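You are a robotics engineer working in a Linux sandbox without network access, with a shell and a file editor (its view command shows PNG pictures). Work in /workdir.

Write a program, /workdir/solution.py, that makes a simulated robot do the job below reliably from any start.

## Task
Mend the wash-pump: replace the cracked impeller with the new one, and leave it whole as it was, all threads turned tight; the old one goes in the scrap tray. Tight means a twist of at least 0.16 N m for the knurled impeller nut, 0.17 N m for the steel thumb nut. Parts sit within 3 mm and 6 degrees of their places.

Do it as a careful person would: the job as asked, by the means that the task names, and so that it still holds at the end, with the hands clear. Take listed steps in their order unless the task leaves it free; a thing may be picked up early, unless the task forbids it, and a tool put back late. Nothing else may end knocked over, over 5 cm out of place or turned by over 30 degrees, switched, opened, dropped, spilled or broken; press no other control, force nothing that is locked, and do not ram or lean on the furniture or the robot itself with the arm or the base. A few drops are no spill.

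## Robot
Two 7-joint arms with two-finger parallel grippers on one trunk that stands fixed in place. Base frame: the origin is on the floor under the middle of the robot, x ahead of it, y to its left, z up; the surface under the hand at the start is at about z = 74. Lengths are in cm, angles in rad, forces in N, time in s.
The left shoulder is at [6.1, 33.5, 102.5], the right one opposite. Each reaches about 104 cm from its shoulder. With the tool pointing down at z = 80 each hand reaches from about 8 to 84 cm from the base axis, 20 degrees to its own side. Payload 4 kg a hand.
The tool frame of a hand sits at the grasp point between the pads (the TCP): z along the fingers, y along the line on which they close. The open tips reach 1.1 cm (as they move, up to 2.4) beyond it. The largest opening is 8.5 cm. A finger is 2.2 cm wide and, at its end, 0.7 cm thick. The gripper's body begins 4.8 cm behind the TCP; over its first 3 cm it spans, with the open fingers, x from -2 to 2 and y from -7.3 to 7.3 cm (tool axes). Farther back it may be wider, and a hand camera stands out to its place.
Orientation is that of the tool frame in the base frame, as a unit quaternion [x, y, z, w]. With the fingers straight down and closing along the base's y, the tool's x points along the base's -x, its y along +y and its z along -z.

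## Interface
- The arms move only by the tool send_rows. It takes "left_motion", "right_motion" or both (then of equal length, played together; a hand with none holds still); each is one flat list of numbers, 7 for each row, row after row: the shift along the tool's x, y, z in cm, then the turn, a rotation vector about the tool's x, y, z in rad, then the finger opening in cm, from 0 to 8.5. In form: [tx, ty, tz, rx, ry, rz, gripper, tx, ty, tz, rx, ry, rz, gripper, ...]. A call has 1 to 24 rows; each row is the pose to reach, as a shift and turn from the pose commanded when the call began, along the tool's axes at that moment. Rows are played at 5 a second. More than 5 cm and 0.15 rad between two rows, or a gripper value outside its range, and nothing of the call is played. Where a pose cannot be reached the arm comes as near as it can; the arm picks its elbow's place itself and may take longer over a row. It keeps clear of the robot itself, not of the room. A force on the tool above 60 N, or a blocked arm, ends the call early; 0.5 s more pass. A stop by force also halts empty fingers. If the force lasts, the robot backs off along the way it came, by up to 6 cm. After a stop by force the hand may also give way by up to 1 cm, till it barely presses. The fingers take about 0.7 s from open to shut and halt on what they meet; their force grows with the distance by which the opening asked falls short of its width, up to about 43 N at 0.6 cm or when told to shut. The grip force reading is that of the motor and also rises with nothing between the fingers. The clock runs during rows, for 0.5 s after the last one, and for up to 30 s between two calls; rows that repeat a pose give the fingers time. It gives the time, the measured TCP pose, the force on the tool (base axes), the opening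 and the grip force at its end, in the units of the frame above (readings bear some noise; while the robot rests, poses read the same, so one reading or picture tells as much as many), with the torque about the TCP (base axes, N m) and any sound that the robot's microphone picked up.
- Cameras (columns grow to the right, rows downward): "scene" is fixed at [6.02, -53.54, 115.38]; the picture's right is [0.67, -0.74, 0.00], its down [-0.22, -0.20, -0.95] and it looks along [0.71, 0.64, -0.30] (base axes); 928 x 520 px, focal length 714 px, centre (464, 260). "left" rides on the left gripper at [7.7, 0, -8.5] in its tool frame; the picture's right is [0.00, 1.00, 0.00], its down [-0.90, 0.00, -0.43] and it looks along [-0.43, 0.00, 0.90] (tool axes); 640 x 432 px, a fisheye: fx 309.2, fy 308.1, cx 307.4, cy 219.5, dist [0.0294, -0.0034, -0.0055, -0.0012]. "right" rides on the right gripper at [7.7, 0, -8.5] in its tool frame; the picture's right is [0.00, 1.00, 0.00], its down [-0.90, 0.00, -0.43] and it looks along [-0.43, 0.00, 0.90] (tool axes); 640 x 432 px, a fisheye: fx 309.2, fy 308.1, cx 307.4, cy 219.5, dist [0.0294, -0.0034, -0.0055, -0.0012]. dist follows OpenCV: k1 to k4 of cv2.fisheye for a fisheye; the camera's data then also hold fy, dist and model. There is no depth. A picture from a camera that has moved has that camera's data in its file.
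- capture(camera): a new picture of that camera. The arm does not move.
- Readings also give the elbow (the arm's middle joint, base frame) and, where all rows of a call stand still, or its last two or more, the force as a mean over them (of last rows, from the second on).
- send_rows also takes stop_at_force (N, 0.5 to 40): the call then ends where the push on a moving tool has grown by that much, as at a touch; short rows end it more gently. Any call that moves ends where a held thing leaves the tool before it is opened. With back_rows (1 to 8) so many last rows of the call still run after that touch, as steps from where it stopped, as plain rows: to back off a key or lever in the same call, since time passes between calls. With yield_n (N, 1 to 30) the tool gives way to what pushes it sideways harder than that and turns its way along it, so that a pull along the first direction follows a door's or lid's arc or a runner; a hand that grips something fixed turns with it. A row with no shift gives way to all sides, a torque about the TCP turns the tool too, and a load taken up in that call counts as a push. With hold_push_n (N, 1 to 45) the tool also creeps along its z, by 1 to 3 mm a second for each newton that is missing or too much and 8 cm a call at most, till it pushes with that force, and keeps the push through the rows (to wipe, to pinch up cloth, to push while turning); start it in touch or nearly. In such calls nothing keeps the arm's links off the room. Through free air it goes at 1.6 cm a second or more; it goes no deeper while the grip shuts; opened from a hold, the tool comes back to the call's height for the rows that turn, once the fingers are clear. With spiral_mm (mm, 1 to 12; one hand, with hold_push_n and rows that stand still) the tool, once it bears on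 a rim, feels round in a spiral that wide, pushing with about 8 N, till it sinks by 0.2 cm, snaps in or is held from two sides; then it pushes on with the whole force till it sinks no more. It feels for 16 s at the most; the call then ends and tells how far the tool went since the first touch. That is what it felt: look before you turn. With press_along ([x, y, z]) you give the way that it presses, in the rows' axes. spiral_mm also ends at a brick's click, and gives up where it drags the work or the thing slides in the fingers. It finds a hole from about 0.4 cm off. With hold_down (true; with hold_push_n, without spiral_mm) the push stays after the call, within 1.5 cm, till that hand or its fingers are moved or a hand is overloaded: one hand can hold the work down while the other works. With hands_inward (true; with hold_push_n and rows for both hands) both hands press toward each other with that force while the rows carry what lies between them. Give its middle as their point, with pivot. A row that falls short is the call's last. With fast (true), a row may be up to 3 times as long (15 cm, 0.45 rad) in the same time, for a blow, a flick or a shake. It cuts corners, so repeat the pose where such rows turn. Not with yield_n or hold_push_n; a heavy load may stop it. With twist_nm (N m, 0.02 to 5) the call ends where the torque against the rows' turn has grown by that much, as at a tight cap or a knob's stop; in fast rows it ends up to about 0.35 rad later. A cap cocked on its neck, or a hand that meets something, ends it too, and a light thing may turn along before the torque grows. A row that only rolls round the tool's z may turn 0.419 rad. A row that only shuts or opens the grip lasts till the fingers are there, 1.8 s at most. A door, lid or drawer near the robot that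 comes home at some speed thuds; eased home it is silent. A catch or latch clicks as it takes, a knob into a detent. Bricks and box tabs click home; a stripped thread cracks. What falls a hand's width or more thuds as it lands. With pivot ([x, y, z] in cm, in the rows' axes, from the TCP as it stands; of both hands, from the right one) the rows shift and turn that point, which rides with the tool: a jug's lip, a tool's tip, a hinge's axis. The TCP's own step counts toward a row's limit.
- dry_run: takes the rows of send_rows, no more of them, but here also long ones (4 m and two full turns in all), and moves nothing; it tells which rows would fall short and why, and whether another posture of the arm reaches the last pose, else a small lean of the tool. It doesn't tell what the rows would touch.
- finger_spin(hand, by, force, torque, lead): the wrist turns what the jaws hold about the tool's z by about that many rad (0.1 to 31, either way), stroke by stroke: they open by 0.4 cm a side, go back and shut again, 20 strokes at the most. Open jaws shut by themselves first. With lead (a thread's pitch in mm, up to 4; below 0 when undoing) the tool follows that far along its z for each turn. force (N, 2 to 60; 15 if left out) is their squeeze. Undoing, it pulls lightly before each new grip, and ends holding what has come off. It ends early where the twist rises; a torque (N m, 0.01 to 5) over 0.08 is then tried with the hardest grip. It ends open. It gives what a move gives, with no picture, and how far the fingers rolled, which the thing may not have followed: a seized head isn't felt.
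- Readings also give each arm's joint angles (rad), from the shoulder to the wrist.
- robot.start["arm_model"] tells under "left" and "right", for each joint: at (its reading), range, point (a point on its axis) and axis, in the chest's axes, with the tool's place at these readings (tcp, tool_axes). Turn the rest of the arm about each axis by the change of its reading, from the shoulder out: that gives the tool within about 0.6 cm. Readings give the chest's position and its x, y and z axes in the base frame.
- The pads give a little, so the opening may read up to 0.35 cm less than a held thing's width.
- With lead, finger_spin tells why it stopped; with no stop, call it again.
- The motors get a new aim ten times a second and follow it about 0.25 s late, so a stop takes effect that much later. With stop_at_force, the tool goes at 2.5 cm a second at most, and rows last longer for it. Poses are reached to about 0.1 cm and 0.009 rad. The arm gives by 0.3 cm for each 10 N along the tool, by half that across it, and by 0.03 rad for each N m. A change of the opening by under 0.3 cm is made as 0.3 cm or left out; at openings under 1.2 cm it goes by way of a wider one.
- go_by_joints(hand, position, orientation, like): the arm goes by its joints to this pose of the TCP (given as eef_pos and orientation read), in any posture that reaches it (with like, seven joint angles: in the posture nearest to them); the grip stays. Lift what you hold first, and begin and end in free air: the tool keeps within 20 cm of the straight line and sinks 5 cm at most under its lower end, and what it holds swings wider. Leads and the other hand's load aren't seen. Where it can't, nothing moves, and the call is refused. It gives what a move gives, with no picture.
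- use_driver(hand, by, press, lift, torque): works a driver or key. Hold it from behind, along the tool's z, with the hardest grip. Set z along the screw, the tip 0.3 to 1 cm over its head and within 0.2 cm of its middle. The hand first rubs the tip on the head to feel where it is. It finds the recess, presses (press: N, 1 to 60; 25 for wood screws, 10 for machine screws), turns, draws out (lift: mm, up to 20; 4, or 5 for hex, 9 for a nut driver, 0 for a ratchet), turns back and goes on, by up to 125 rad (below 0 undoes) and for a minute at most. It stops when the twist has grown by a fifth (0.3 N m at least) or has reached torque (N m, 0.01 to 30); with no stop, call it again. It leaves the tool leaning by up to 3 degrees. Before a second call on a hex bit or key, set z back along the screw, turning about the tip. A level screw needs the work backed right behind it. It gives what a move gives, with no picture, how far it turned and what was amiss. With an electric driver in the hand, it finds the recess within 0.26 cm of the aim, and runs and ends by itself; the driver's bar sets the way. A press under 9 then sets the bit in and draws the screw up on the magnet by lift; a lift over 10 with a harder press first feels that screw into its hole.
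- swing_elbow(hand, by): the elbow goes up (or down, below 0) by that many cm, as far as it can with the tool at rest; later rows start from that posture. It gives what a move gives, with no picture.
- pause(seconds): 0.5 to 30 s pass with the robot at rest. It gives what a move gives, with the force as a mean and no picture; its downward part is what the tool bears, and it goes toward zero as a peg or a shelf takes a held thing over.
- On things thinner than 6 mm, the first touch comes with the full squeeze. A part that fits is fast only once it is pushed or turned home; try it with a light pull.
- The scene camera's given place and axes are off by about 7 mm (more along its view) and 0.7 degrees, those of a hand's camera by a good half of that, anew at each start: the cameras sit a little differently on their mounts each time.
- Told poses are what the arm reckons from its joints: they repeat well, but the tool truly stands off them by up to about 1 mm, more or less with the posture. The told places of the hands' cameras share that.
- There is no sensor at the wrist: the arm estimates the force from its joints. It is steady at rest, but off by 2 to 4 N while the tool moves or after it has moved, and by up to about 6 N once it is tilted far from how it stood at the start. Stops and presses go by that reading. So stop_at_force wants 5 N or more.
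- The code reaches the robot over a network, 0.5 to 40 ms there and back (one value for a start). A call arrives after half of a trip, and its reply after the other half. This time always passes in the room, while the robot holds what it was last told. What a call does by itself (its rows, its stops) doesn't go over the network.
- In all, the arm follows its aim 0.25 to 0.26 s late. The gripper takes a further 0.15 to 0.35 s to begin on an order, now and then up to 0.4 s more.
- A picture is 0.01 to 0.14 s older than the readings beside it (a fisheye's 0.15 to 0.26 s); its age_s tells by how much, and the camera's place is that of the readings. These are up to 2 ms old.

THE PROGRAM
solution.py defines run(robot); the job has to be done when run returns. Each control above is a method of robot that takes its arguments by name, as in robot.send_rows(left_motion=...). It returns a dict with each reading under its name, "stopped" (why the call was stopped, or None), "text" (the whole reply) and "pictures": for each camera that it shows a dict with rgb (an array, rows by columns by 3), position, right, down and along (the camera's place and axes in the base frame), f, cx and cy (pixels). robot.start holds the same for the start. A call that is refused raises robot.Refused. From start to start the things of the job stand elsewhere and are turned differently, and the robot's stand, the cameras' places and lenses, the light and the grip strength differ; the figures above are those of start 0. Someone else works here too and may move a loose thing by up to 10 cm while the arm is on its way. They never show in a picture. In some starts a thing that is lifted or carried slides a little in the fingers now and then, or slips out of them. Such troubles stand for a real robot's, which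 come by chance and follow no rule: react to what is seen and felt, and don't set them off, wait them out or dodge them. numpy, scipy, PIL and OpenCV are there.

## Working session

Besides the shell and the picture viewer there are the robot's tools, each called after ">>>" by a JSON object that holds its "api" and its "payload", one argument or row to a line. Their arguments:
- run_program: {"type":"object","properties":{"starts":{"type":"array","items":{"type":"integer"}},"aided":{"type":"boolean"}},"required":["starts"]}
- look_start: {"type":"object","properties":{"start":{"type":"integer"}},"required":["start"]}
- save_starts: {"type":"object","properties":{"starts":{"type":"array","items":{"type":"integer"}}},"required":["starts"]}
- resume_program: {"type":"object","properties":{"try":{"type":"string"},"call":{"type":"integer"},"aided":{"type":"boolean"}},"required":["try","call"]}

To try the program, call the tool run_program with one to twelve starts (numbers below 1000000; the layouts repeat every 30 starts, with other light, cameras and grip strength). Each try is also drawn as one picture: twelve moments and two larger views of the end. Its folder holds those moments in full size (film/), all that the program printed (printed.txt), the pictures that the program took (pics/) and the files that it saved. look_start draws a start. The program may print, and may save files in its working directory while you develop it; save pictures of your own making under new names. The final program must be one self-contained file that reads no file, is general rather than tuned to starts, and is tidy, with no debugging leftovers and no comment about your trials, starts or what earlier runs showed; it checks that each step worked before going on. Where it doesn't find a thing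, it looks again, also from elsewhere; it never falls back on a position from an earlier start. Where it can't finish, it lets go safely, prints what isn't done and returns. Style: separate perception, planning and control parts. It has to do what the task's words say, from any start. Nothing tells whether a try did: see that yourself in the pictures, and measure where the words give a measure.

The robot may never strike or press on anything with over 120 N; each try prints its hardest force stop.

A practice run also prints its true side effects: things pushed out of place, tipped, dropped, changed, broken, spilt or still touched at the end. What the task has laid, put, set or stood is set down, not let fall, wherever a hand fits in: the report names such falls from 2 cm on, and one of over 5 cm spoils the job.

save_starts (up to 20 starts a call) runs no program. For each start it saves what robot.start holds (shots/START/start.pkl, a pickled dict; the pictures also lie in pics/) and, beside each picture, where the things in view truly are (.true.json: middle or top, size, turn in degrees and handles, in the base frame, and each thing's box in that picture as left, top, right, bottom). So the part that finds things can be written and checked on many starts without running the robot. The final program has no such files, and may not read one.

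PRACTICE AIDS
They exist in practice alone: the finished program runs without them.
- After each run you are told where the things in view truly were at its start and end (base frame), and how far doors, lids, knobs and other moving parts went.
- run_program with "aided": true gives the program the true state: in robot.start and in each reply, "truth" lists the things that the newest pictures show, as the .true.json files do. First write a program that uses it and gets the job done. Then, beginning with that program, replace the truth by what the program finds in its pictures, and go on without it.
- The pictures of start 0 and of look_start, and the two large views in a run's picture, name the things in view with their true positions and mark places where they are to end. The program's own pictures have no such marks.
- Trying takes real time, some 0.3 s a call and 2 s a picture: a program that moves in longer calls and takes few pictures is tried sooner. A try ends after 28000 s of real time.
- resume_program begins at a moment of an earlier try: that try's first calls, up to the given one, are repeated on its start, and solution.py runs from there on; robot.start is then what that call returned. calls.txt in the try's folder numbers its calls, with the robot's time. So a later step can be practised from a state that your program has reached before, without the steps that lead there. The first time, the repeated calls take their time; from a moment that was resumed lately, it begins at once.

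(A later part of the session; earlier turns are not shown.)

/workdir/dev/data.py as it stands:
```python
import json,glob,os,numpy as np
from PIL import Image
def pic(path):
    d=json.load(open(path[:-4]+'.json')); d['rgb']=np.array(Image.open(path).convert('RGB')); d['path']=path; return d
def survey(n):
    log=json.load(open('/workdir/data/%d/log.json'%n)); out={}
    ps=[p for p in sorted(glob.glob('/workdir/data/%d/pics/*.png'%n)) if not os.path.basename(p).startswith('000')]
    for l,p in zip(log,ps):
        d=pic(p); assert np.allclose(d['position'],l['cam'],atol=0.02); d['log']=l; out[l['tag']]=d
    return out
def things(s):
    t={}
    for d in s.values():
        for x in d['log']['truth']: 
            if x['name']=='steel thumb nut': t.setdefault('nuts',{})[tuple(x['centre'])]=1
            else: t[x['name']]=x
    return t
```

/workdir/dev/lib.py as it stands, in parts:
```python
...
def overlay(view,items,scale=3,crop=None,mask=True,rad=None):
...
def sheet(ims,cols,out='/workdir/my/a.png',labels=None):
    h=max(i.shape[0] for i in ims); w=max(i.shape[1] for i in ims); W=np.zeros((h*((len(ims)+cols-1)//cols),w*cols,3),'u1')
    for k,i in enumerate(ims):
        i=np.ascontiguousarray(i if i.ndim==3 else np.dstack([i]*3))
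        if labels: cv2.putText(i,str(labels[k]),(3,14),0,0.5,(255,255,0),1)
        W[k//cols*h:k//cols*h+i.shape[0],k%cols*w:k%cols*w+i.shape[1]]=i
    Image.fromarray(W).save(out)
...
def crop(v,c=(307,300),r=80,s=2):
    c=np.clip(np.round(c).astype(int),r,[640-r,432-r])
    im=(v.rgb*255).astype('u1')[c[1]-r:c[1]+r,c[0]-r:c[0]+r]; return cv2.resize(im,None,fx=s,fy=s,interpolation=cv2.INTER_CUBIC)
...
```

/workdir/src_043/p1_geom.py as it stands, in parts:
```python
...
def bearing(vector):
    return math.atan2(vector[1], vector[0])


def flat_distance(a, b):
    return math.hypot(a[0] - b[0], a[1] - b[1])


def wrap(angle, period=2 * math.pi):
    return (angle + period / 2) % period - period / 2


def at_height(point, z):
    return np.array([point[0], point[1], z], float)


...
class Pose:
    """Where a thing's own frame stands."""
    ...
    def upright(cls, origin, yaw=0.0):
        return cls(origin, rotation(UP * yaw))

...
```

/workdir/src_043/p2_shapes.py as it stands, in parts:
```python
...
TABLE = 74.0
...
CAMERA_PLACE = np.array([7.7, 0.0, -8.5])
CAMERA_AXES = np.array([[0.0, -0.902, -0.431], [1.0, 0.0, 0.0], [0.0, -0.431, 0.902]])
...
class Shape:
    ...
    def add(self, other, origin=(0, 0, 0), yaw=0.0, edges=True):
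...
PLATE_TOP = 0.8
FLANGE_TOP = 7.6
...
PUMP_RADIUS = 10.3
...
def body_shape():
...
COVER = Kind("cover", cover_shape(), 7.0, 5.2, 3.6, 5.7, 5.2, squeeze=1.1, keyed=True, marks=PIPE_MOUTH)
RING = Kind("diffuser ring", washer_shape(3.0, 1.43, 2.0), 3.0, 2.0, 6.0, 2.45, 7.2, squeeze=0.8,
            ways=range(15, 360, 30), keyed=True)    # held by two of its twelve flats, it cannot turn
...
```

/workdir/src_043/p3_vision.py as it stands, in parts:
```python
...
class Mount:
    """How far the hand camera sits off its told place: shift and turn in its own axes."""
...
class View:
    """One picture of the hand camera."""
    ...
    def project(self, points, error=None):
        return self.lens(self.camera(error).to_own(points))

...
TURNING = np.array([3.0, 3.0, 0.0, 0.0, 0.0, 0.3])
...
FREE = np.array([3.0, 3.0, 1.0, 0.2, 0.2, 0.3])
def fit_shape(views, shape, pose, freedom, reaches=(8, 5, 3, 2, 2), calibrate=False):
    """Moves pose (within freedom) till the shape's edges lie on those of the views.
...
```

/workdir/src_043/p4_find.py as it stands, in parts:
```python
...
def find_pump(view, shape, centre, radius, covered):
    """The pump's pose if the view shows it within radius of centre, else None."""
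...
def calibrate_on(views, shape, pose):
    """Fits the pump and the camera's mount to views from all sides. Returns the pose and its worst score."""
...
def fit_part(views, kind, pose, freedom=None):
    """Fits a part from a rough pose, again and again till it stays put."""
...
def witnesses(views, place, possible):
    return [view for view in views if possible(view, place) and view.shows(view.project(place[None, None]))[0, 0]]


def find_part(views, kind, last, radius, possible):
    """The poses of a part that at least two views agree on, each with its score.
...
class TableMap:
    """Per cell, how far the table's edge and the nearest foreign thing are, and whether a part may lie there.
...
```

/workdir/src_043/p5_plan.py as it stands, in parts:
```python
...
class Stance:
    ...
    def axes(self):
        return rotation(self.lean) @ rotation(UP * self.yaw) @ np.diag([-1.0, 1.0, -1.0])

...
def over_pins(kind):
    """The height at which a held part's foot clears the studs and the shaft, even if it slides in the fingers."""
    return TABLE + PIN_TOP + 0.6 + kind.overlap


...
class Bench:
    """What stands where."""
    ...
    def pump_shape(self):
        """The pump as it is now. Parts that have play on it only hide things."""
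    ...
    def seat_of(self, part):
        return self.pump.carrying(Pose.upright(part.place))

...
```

```bash
cd /workdir; cat > dev/t_154.py <<'E'
exec(open('/workdir/dev/lib.py').read())
R='/workdir/runs/048_start154/pics/'
ims=[];L=[]
for n in (637,641,648,655,662,677,712,717,720,723,726,741):
    v=View(pic(R+'%d_right.png'%n),5,Mount()); im=(v.rgb*255).astype('u1')[130:432,150:470]; ims.append(cv2.resize(im,None,fx=1.5,fy=1.5,interpolation=cv2.INTER_CUBIC)); L.append(n)
sheet(ims,4,labels=L)
E
python3 dev/t_154.py; sed -n '80,200p' dev/trace.py
```

```text
                     parts=[(p.fitted, p.turns, _pose(p.pose), b.berths.get(p)) for p in b.parts], calls=_S['calls']), open('state_%02d.pkl' % index, 'wb'))
def _load(m, path):
    d = pickle.load(open(path, 'rb')); b = m.bench
    m.arm.mount.error = d['mount']; m.arm.asked_opening = d['asked']; b.pump = _unpose(d['pump']); b.tray = _unpose(d['tray']); m.home = _unpose(d['home'])
    b.table = TableMap.__new__(TableMap); vars(b.table).update(d['table'])
    for p, (fitted, turns, pose, berth) in zip(b.parts, d['parts']):
        p.fitted, p.turns, p.pose = fitted, turns, _unpose(pose)
        if berth is not None: b.berths[p] = berth
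    _S['calls'] = d['calls']
    return d['index']
_CONF = json.loads('@CONF@')
_steps = Mechanic.steps
def _dev_steps(m):
    if _CONF.get('probe'): exec(open(_CONF['probe']).read(), globals())
    steps = _steps(m); first = 0
    if _CONF.get('state') and m.arm.reading['t'] > 1: first = _load(m, _CONF['state'])
    m._index = first; m._names = [s[0] for s in steps]
    return steps[first:_CONF.get('last', 99) + 1]
Mechanic.steps = _dev_steps
_persist = Mechanic.persist
def _dev_persist(m, action, part):
    _save(m, m._index); log('== STEP', m._index, m._names[m._index], '(%d s)' % (time.time() - _T0)); m._index += 1
    return _persist(m, action, part)
Mechanic.persist = _dev_persist
_run = run
def run(robot):
    _S['truth'] = robot.start.get('truth', [])
    try: _run(_Robot(robot))
    except TimeoutError: print('DEV LIMIT')
    finally: log('== END (%d s)' % (time.time() - _T0))
_fp = fit_part
def fit_part(views, kind, pose, *a):
    out = _fp(views, kind, pose, *a)
    import sys
    who = sys._getframe(1).f_code.co_name
    if who not in ('find_part', 'fit_fallen'): log('  fit', who, 'score %.2f' % out[1], 'moved', _r2(out[0].origin - pose.origin), '%.1f' % math.degrees(wrap(out[0].yaw - pose.yaw)))
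    return out
_fpart = find_part
def find_part(views, kind, last, *a):
    out = _fpart(views, kind, last, *a); seen = []
    for p, s in sorted(out, key=lambda o: -o[1]):
        if all(flat_distance(p.origin, q) > 1 for q in seen): seen.append(p.origin); log('  found', 'h%.1f' % kind.height, kind.leans[0], _fmt((p, s)))
    return out
```

View /workdir/my/a.png

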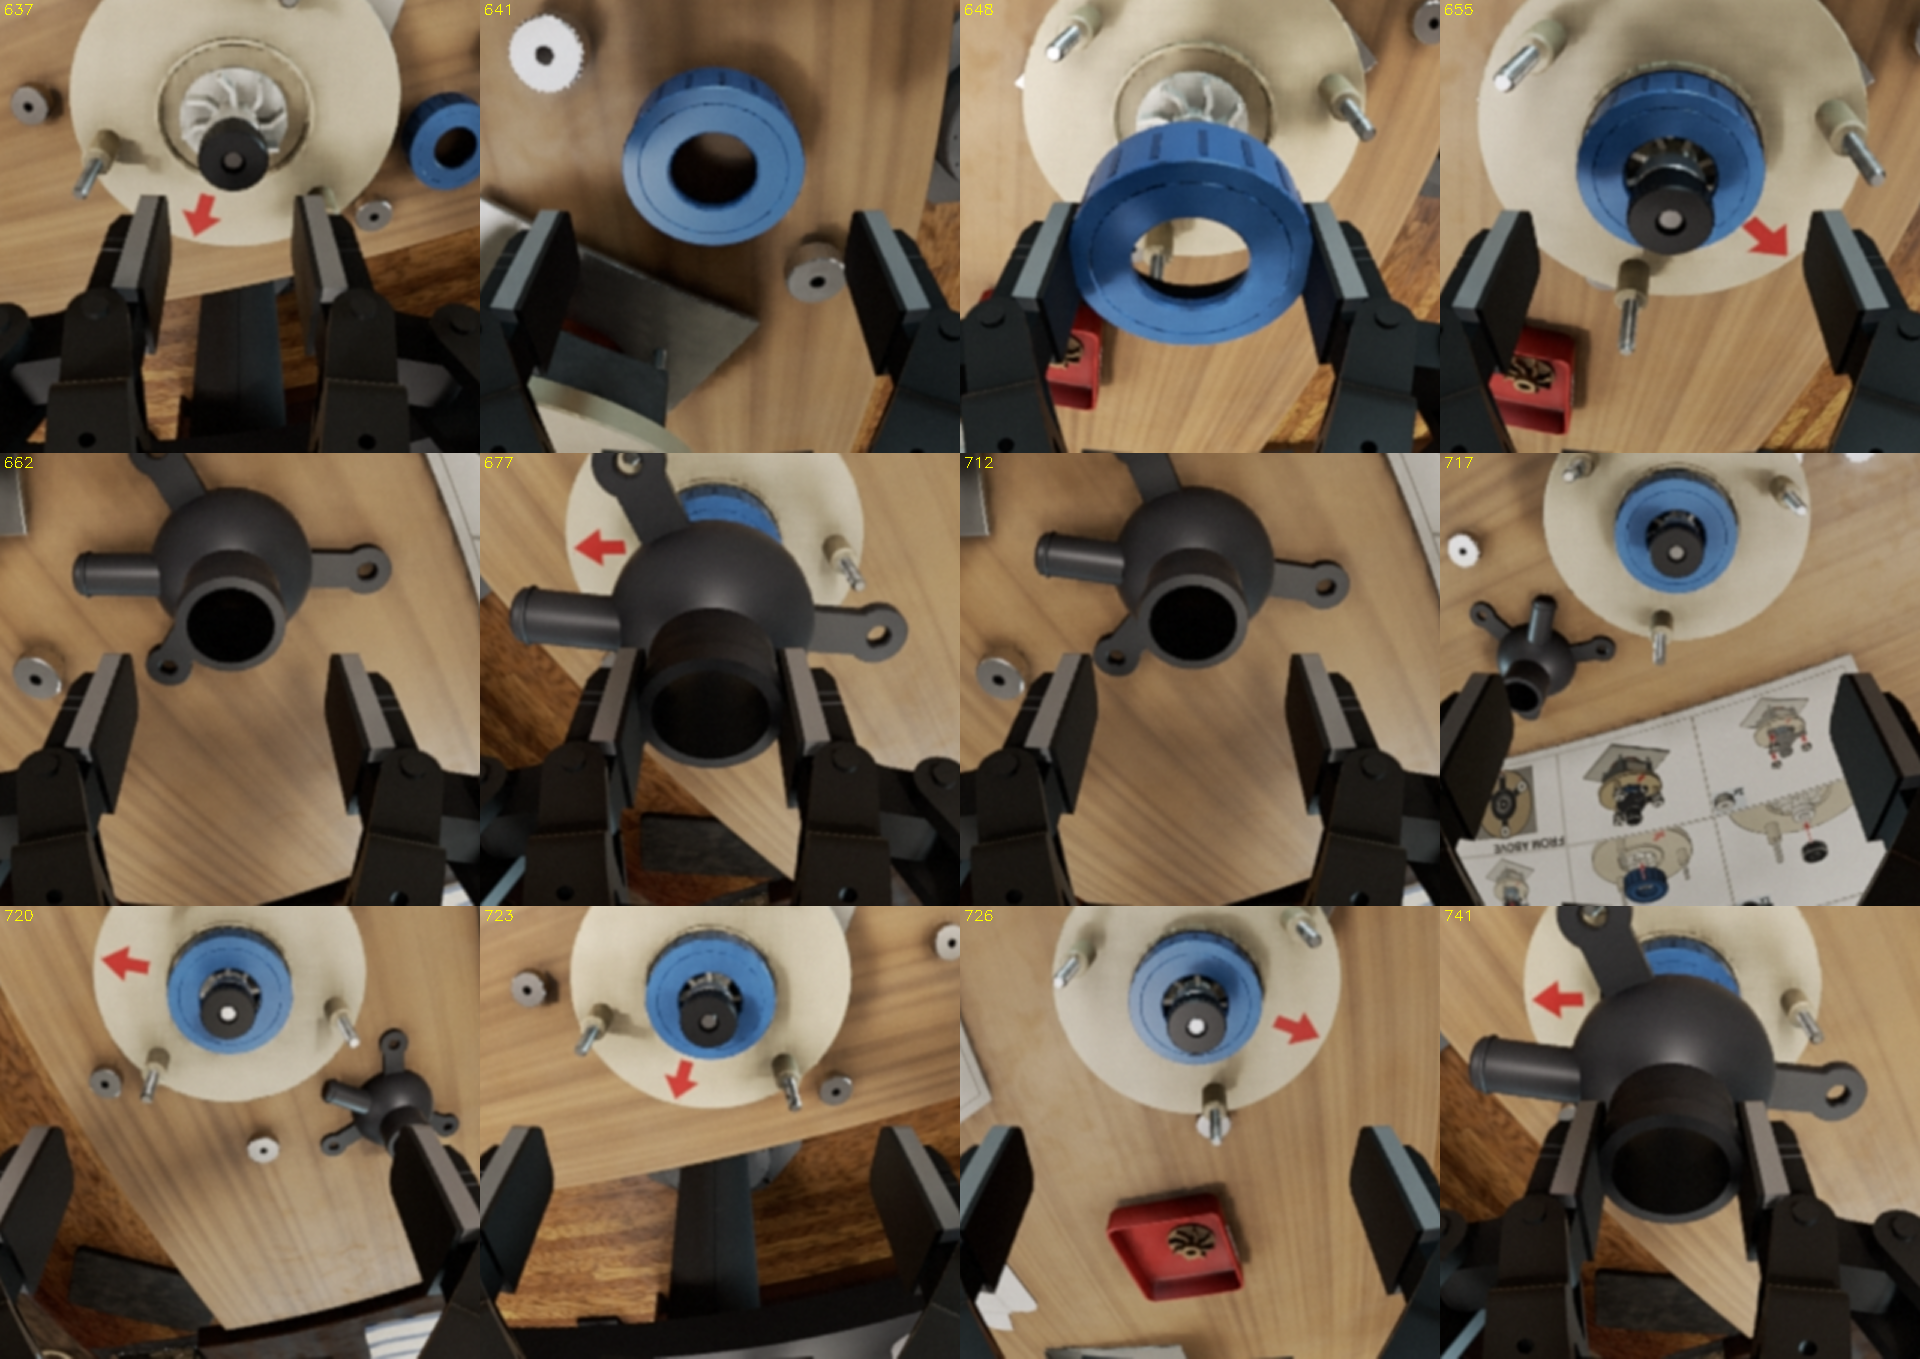

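```bash
cd /workdir; cat > dev/t_154.py <<'E'
exec(open('/workdir/dev/lib.py').read())
R='/workdir/runs/048_start154/pics/'
m=Mount(); V=[View(pic(R+'%d_right.png'%n),8.5,m) for n in (717,720,723,726)]
b=Bench()
for p in b.parts: p.fitted=False
for p in (b.new_impeller,b.collar,b.impeller_nut,b.ring): p.fitted=True
sh=body_shape()
for p in (b.new_impeller,b.collar,b.impeller_nut,b.ring): sh.add(p.kind.shape,p.place,edges=False)
pose=find_pump(V[0],sh,np.array([67,-19.3,74.]),10,False)
pose,s=calibrate_on(V,sh,pose); pose,s=calibrate_on(V,sh,pose)
print(pose.origin,math.degrees(pose.yaw),s,m.error.round(3)); b.pump=pose
for p in (b.impeller_nut,b.ring):
    seat=b.seat_of(p); f,s=fit_shape(V,p.kind.shape,seat,FREE,(8,5,3,2,2)); print(p.name,(f.origin-seat.origin).round(2),math.degrees(f.tilt),s)
ims=[overlay(v,[(sh,pose),(b.impeller_nut.kind.shape,b.seat_of(b.impeller_nut)),(RING.shape,b.seat_of(b.ring))],4,rad=110) for v in V]
for n in (677,741):
    v=View(pic(R+'%d_right.png'%n),3.4,m)
    f,s=fit_shape([v],sh,pose,TURNING); print(n,'pump',(f.origin-pose.origin).round(2),math.degrees(wrap(f.yaw-pose.yaw)),s)
    c=Pose.upright(at_height(pose.origin,over_pins(COVER)),pose.yaw)
    g,s=fit_part([v],COVER,c,FREE); print(n,'cover',(g.origin-c.origin).round(2),math.degrees(wrap(g.yaw-pose.yaw)),math.degrees(g.tilt),s)
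    g,s=fit_part([v],COVER,c); print(n,'cover',(g.origin-c.origin).round(2),math.degrees(wrap(g.yaw-pose.yaw)),math.degrees(g.tilt),s)
    ims.append(overlay(v,[(COVER.shape,c)],3,rad=146))
sheet(ims,3)
E
python3 dev/t_154.py
```

```text
[ 67.08760641 -19.27850105  74.        ] 147.22445750263643 0.7713389210448267 [ 0.103 -0.066  0.301 -0.004  0.002  0.001]
knurled impeller nut [-0.1   0.03  0.05] 6.680320889184728 0.5899605595761016
diffuser ring [ 0.05 -0.07  0.01] 0.20812013868688808 0.7509634129791348
677 pump [0.01 0.   0.  ] 0.118671359415813 0.6839377661596545
677 cover [0.06 0.14 0.13] 1.613088913697941 0.48485284076481666 0.37287132016254554
677 cover [0.06 0.07 0.  ] 3.174741475460254 2.699869328381916e-06 0.32542733535281854
741 pump [0.01 0.   0.  ] 0.1960872047337155 0.6883877685855517
741 cover [0.08 0.05 0.21] 1.7856912079090688 0.5252265454533654 0.3902768248703565
741 cover [ 0.04 -0.16  0.  ] 2.455632400492703 2.091309789151873e-06 0.249335673415217
```

View /workdir/my/a.png

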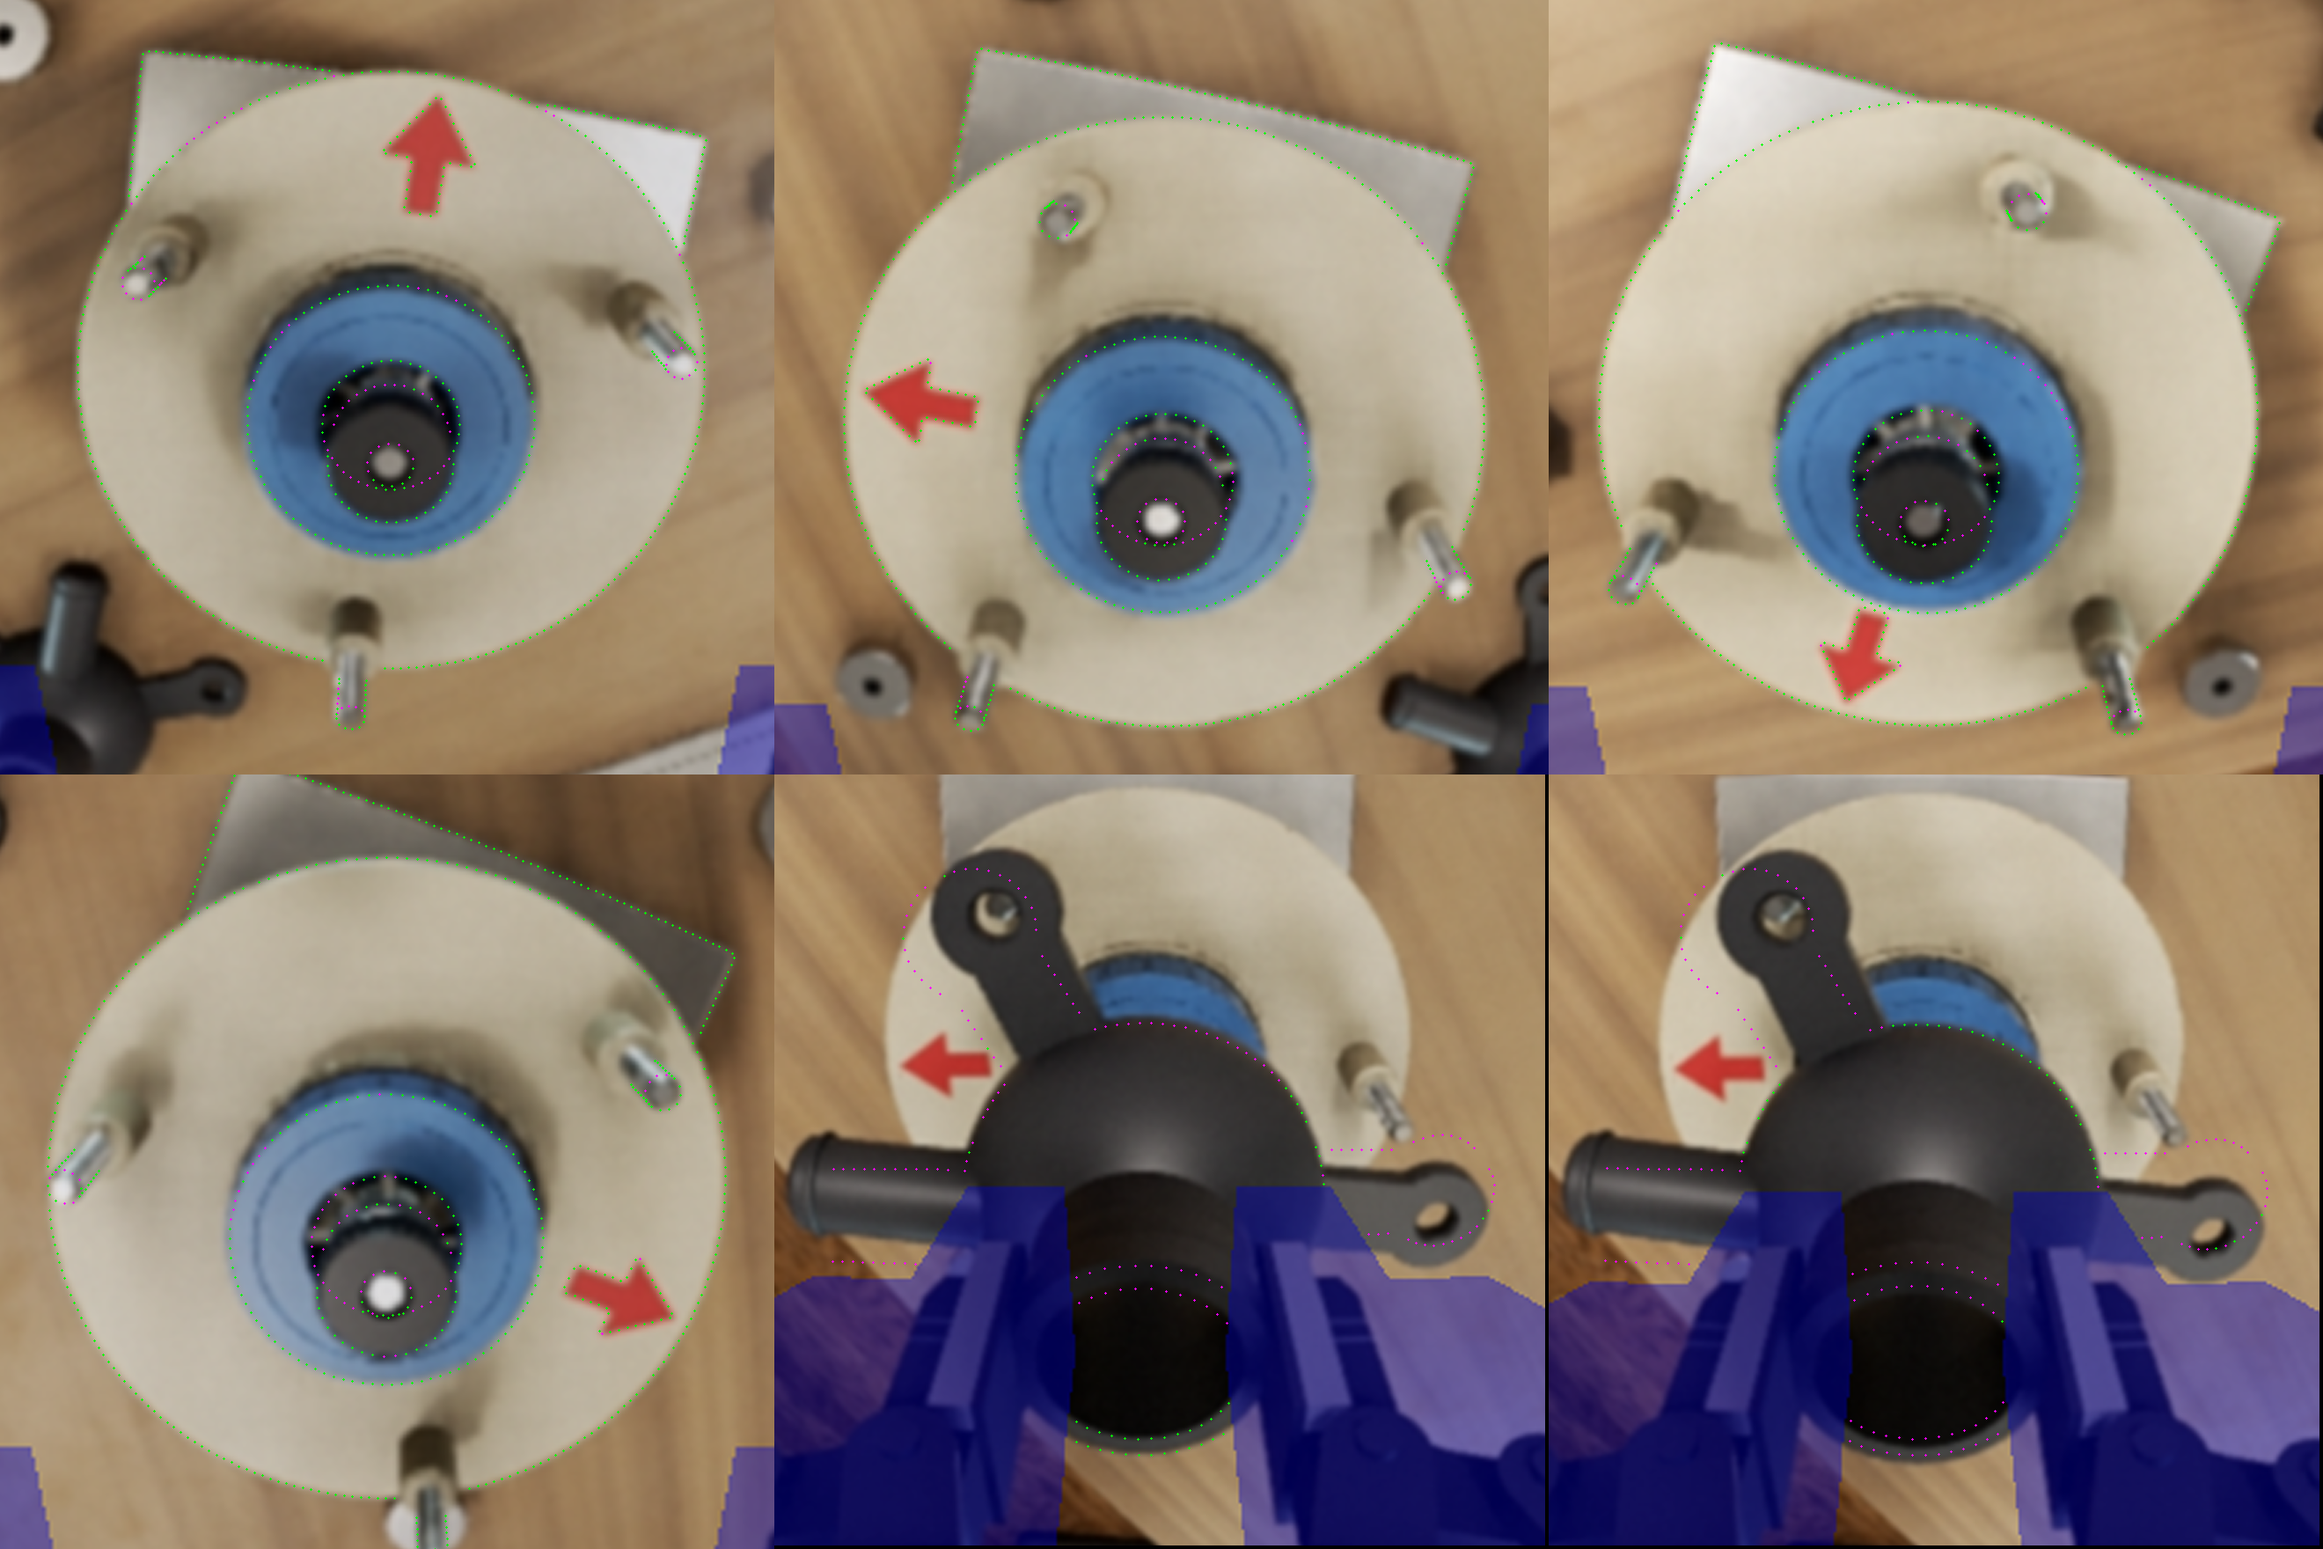

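```bash
cd /workdir; cat > dev/t_154b.py <<'E'
exec(open('/workdir/dev/lib.py').read())
R='/workdir/runs/048_start154/pics/'
m=Mount(); m.error=np.array([0.103,-0.066,0.301,-0.004,0.002,0.001])
print(sorted(int(f.split('_')[0]) for f in os.listdir(R) if f.endswith('right.png')))
def toolyaw(v): return bearing(-(v.told.axes@CAMERA_AXES.T)[:,0])
def tcp(v): A=v.told.axes@CAMERA_AXES.T; return v.told.origin-A@CAMERA_PLACE
ims=[]
for n in (662,677,712,731,741,782,801,815,848,867,878,911):
    held=n in (677,741,815,878)
    v=View(pic(R+'%d_right.png'%n),3.4 if held else 5.2,m); t=tcp(v)
    z=t[2]-5.7 if held else TABLE
    fits=[fit_part([v],COVER,Pose.upright(at_height(t,z),y)) for y in np.radians(np.arange(0,360,3))[:] if abs(wrap(y-toolyaw(v)-math.pi/2))<0.4 or abs(wrap(y-toolyaw(v)+math.pi/2))<0.4]
    g,s=max(fits,key=lambda f:f[1])
    print(n,'held' if held else 'free',t.round(2),'tool %.1f'%math.degrees(toolyaw(v)),'cover',g.origin.round(2),'%.1f'%math.degrees(g.yaw),'rel %.1f'%math.degrees(wrap(g.yaw-toolyaw(v))),round(s,2), sorted({(round(math.degrees(wrap(f[0].yaw-toolyaw(v))),0),round(f[1],2)) for f in fits if f[1]>0.38}))
E
python3 dev/t_154b.py
```

```text
[0, 7, 11, 14, 18, 21, 25, 29, 59, 63, 66, 70, 76, 150, 155, 224, 230, 291, 296, 307, 314, 329, 334, 396, 400, 415, 419, 433, 438, 444, 456, 465, 469, 479, 482, 485, 488, 491, 495, 498, 501, 505, 512, 521, 525, 538, 637, 641, 648, 655, 662, 677, 712, 717, 720, 723, 726, 731, 741, 782, 787, 790, 793, 796, 801, 815, 848, 853, 856, 859, 862, 867, 878, 911, 916, 919, 922, 925, 930, 942, 974, 979, 982, 985, 988, 993, 1005, 1047, 1052, 1055, 1058, 1061]
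662 free [ 74.95 -35.56  84.11] tool -122.0 cover [ 74.86 -35.63  74.  ] 147.1 rel -90.9 0.77 [(-113.0, np.float64(0.47)), (-106.0, np.float64(0.45)), (-105.0, np.float64(0.45)), (-99.0, np.float64(0.45)), (-91.0, np.float64(0.77)), (-84.0, np.float64(0.45)), (-76.0, np.float64(0.42)), (-68.0, np.float64(0.45)), (71.0, np.float64(0.42)), (78.0, np.float64(0.41)), (83.0, np.float64(0.4)), (86.0, np.float64(0.39)), (93.0, np.float64(0.48)), (93.0, np.float64(0.49)), (101.0, np.float64(0.42)), (106.0, np.float64(0.43)), (116.0, np.float64(0.45))]
677 held [ 67.18 -19.19  93.91] tool -122.9 cover [ 67.07 -19.27  88.21] 141.4 rel -95.7 0.52 [(-96.0, np.float64(0.52))]
712 free [ 74.88 -35.6   84.18] tool -122.7 cover [ 74.88 -35.64  74.  ] 138.5 rel -98.8 0.78 [(-112.0, np.float64(0.46)), (-108.0, np.float64(0.46)), (-105.0, np.float64(0.46)), (-99.0, np.float64(0.78)), (-92.0, np.float64(0.47)), (-84.0, np.float64(0.42)), (-77.0, np.float64(0.45)), (-77.0, np.float64(0.46)), (-76.0, np.float64(0.45)), (70.0, np.float64(0.43)), (74.0, np.float64(0.43)), (78.0, np.float64(0.41)), (85.0, np.float64(0.49)), (93.0, np.float64(0.42)), (93.0, np.float64(0.43)), (98.0, np.float64(0.43)), (108.0, np.float64(0.45)), (110.0, np.float64(0.43))]
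731 free [ 74.97 -35.69  84.12] tool -123.9 cover [ 74.87 -35.64  74.  ] 138.5 rel -97.5 0.77 [(-111.0, np.float64(0.44)), (-106.0, np.float64(0.45)), (-104.0, np.float64(0.45)), (-98.0, np.float64(0.77)), (-90.0, np.float64(0.46)), (-83.0, np.float64(0.41)), (-75.0, np.float64(0.44)), (72.0, np.float64(0.42)), (76.0, np.float64(0.42)), (79.0, np.float64(0.39)), (86.0, np.float64(0.48)), (94.0, np.float64(0.42)), (95.0, np.float64(0.42)), (99.0, np.float64(0.42)), (107.0, np.float64(0.42)), (109.0, np.float64(0.44)), (112.0, np.float64(0.42))]
741 held [ 67.14 -19.28  93.94] tool -122.3 cover [ 67.12 -19.31  88.24] 141.0 rel -96.6 0.48 [(-98.0, np.float64(0.42)), (-97.0, np.float64(0.47)), (-97.0, np.float64(0.48))]
782 free [ 74.95 -35.58  84.09] tool -122.3 cover [ 74.89 -35.6   74.  ] 139.7 rel -98.0 0.79 [(-112.0, np.float64(0.46)), (-108.0, np.float64(0.46)), (-106.0, np.float64(0.47)), (-98.0, np.float64(0.79)), (-91.0, np.float64(0.47)), (-85.0, np.float64(0.42)), (-83.0, np.float64(0.42)), (-75.0, np.float64(0.46)), (71.0, np.float64(0.43)), (74.0, np.float64(0.42)), (75.0, np.float64(0.43)), (86.0, np.float64(0.5)), (95.0, np.float64(0.43)), (99.0, np.float64(0.43)), (109.0, np.float64(0.45))]
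801 free [ 74.94 -35.63  84.21] tool -122.3 cover [ 74.87 -35.6   74.  ] 139.7 rel -98.0 0.8 [(-112.0, np.float64(0.46)), (-108.0, np.float64(0.46)), (-106.0, np.float64(0.47)), (-98.0, np.float64(0.8)), (-91.0, np.float64(0.48)), (-85.0, np.float64(0.42)), (-82.0, np.float64(0.42)), (-76.0, np.float64(0.46)), (-75.0, np.float64(0.46)), (71.0, np.float64(0.44)), (75.0, np.float64(0.43)), (86.0, np.float64(0.49)), (86.0, np.float64(0.5)), (95.0, np.float64(0.44)), (98.0, np.float64(0.44)), (109.0, np.float64(0.45))]
815 held [ 67.18 -19.3   93.92] tool -121.9 cover [ 67.09 -19.35  88.22] 140.1 rel -98.0 0.53 [(-98.0, np.float64(0.53))]
848 free [ 74.92 -35.53  84.18] tool -121.6 cover [ 74.89 -35.57  74.  ] 139.7 rel -98.7 0.8 [(-113.0, np.float64(0.47)), (-108.0, np.float64(0.47)), (-106.0, np.float64(0.48)), (-99.0, np.float64(0.8)), (-91.0, np.float64(0.48)), (-86.0, np.float64(0.43)), (-83.0, np.float64(0.42)), (-76.0, np.float64(0.46)), (-76.0, np.float64(0.47)), (70.0, np.float64(0.44)), (74.0, np.float64(0.43)), (74.0, np.float64(0.44)), (85.0, np.float64(0.5)), (94.0, np.float64(0.44)), (98.0, np.float64(0.44)), (108.0, np.float64(0.46)), (113.0, np.float64(0.45))]
867 free [ 75.   -35.66  84.15] tool -122.3 cover [ 74.87 -35.59  74.  ] 139.7 rel -98.0 0.79 [(-112.0, np.float64(0.46)), (-108.0, np.float64(0.45)), (-106.0, np.float64(0.46)), (-98.0, np.float64(0.79)), (-91.0, np.float64(0.47)), (-82.0, np.float64(0.41)), (-76.0, np.float64(0.46)), (-75.0, np.float64(0.45)), (71.0, np.float64(0.43)), (75.0, np.float64(0.43)), (86.0, np.float64(0.49)), (95.0, np.float64(0.43)), (98.0, np.float64(0.43)), (109.0, np.float64(0.45))]
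878 held [ 67.1  -19.28  93.82] tool -121.9 cover [ 67.01 -19.35  88.12] 140.0 rel -98.1 0.43 [(-98.0, np.float64(0.43))]
911 free [ 74.79 -35.62  84.12] tool -122.1 cover [ 74.78 -35.59  74.  ] 139.5 rel -98.4 0.78 [(-113.0, np.float64(0.46)), (-107.0, np.float64(0.46)), (-98.0, np.float64(0.78)), (-91.0, np.float64(0.46)), (-84.0, np.float64(0.41)), (-82.0, np.float64(0.4)), (-76.0, np.float64(0.45)), (71.0, np.float64(0.43)), (74.0, np.float64(0.43)), (85.0, np.float64(0.49)), (94.0, np.float64(0.42)), (98.0, np.float64(0.43)), (101.0, np.float64(0.4)), (108.0, np.float64(0.45))]
```

```bash
cd /workdir; cat > dev/t_147.py <<'E'
exec(open('/workdir/dev/lib.py').read())
R='/workdir/runs/048_start147/pics/'
ns=sorted(int(f.split('_')[0]) for f in os.listdir(R) if f.endswith('right.png'))
def tcp(v): A=v.told.axes@CAMERA_AXES.T; return v.told.origin-A@CAMERA_PLACE
for n in ns[:12]+[n for n in ns if n>640]:
    print(n,tcp(View(pic(R+'%d_right.png'%n),8.5,Mount())).round(1),end='; ')
E
python3 dev/t_147.py; echo; cat runs/048_start147/printed.txt; grep -h "fit slide_seen" runs/*/trace.txt | wc -l; for f in runs/0[34]*/trace.txt; do awk '/== STEP/{s=$5} /fit slide_seen/&&s==14{print $6}' $f; done | sort | tr '\n' ' '; echo;  for f in runs/0[234]*/trace.txt; do awk '/== STEP/{s=$5} /fit fit_either/&&(s==14||s==5){print $6}' $f; done | sort | tr '\n' ' '
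```

```text
The knurled impeller nut takes a twist of 0.28 N m.
Trying again (thumb nut 1: stopped in row 4 (right hand): the held thing left the tool; the commanded pose is now the measured one).
Stopped: the thumb nut 1 lies where the hand cannot get at it.
Not done: fit the thumb nut 1; fit the thumb nut 2; fit the thumb nut 3; put the pump back in its place; look over the finished pump.
14
0.07 0.14 0.71 
0.73 0.78 0.79 0.79 0.82 0.85 Traceback (most recent call last):
  File "/workdir/dev/t_147.py", line 6, in <module>
    print(n,tcp(View(pic(R+'%d_right.png'%n),8.5,Mount())).round(1),end='; ')
                     ~~~^^^^^^^^^^^^^^^^^^^^
  File "/workdir/dev/data.py", line 4, in pic
    d=json.load(open(path[:-4]+'.json')); d['rgb']=np.array(Image.open(path).convert('RGB')); d['path']=path; return d
                ~~~~^^^^^^^^^^^^^^^^^^^
FileNotFoundError: [Errno 2] No such file or directory: '/workdir/runs/048_start147/pics/0_right.json'
```

```bash
cd /workdir; sed -i "s/R+'%d_right.png'/R+'%03d_right.png'/" dev/t_147.py; python3 dev/t_147.py
```

```text
0 [ 46.2 -28.7 101.8]; 7 [ 56.  -32.1 106.1]; 11 [ 56.   -2.1 105.8]; 15 [65.9 -8.5 96.8]; 18 [65.9 -8.5 96.2]; 22 [65.9 -8.6 95.3]; 25 [65.8 -8.5 94.8]; 29 [67.7 -5.8 94.5]; 60 [ 58.  -24.1  96.9]; 63 [ 58.  -24.1  96.1]; 67 [ 57.9 -24.   95.5]; 70 [ 58.  -24.   94.7]; 642 [ 57.7 -24.4  93.9]; 649 [ 57.7 -24.5  93.7]; 653 [57.6 -5.7 81.3]; 663 [55.9 -8.  96.8]; 667 [55.9 -7.9 96.2]; 670 [55.9 -7.9 95.5]; 673 [55.9 -7.9 94.8]; 676 [55.8 -8.  96.8]; 679 [55.9 -8.  96.2]; 682 [55.9 -7.9 95.4]; 685 [55.9 -8.  94.7]; 689 [55.  -2.7 81.2]; 709 [ 70.6 -26.4  96.8]; 712 [ 70.6 -26.4  96.2]; 715 [ 70.6 -26.4  95.4]; 718 [ 70.6 -26.4  94.7]; 722 [ 54.3 -33.4  81.7]; 726 [ 57.8 -24.4  96.8]; 729 [ 57.7 -24.4  96.2]; 732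 [ 57.7 -24.4  95.5]; 735 [ 57.7 -24.4  94.8]; 738 [ 54.4 -32.7  96.9]; 741 [ 54.3 -32.7  96.1]; 744 [ 54.3 -32.7  95.5]; 747 [ 54.4 -32.7  94.7]; 752 [ 56.  -32.1 105.8]; 755 [ 56.   -2.2 105.8]; 758 [ 55.6   6.1 105.9]; 761 [ 62.  -18.  105.9]; 764 [ 62.   -8.  105.8]; 767 [ 63.9 -38.1 105.9]; 
```

```bash
cd /workdir; cat > dev/t_147.py <<'E'
exec(open('/workdir/dev/lib.py').read())
R='/workdir/runs/048_start147/pics/'
def vw(ns,m,op=8.5): return [View(pic(R+'%03d_right.png'%n),op,m) for n in ns]
m=Mount(); b=Bench()
for p in b.thumb_nuts: p.fitted=False
b.old_impeller.fitted=False; b.new_impeller.fitted=True
V=vw((726,729,732,735),m); sh=b.pump_shape()
pose=find_pump(V[0],sh,np.array([57.7,-24.3,74.]),10,True)
for _ in range(2): pose,s=calibrate_on(V,sh,pose)
b.pump=pose; print(pose.origin,math.degrees(pose.yaw),s,m.error.round(3))
S=vw((7,11,15,18,22,25),m); b.tray=next(t for t in map(find_tray,S) if t is not None)
p0=np.array([65.9,-8.5,74.]); b.table=TableMap(S,p0,[(p0,13.),(b.tray.origin,10.)])
nut=b.thumb_nuts[0]; possible=partial(b.could_stand,nut)
def show(title,vs,last,r,floors=(0.,)):
    print(title)
    for i,lie in enumerate(nut.lies):
        for fl in floors:
            out=find_part(vs,lie,Pose.upright(at_height(last,TABLE+fl)),r,possible); seen=[]
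            for p,s in sorted(out,key=lambda o:-o[1]):
                if all(flat_distance(p.origin,q)>1 for q in seen): seen.append(p.origin); print('  lie',i,p.origin.round(1),'yaw %.0f tilt %.0f'%(math.degrees(p.yaw),math.degrees(p.tilt)),round(s,2),len(witnesses(vs,p.origin,possible)))
A=vw((709,712,715,718),m)
show('after tipping',A,np.array([70.6,-26.4,74]),18.)
show('round false',vw((738,741,744,747),m),np.array([54.3,-33.4,74]),18.)
show('pump',V,pose.origin,PUMP_RADIUS,(0.,PLATE_TOP,FLANGE_TOP))
show('over',vw((752,755,758,761,764,767),m),np.array([54.3,-33.4,74]),45.)
ims=[]
for v in A:
    for c in ([73.9,-23.9,75],[54.3,-33.4,75]):
        ims.append(crop(v,v.project(np.array([c],float))[0],40,5))
ims.append(crop(vw((722,),m)[0],(307,280),100,2))
sheet(ims,4)
import pickle; pickle.dump(dict(mount=m.error,pump=(pose.origin,pose.axes),tray=(b.tray.origin,b.tray.axes)),open('/workdir/my/s147.pkl','wb'))
E
time python3 dev/t_147.py
```

```text
[ 57.71300361 -24.37378332  74.        ] 179.6114803743802 0.7108771399070308 [-0.284  0.427 -0.176 -0.002  0.003  0.004]
after tipping
  lie 2 [ 54.8 -32.7  74. ] yaw 89 tilt 0 0.66 1
  lie 2 [ 74.  -23.8  74. ] yaw 58 tilt 0 0.61 4
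round false
pump
over
  lie 0 [60.  -1.3 74. ] yaw 0 tilt 0 0.8 6
  lie 0 [62.8 -5.4 74. ] yaw 0 tilt 0 0.79 6
  lie 1 [60.  -1.3 74. ] yaw 0 tilt 0 0.68 6
  lie 1 [62.8 -5.4 74. ] yaw 0 tilt 0 0.66 6
  lie 1 [61.2 11.7 74. ] yaw 0 tilt 0 0.57 5
  lie 2 [ 50.3 -27.9  74. ] yaw -0 tilt 0 0.85 2
  lie 2 [ 50.3 -21.4  74. ] yaw -1 tilt 0 0.69 3
  lie 2 [ 50.3 -22.9  74. ] yaw 178 tilt 0 0.66 3
  lie 2 [ 74.  -23.8  74. ] yaw 58 tilt 0 0.65 5
  lie 2 [61.7 10.3 74. ] yaw 76 tilt 0 0.57 5
real	0m39.358s
user	0m39.486s
sys	0m0.104s
```

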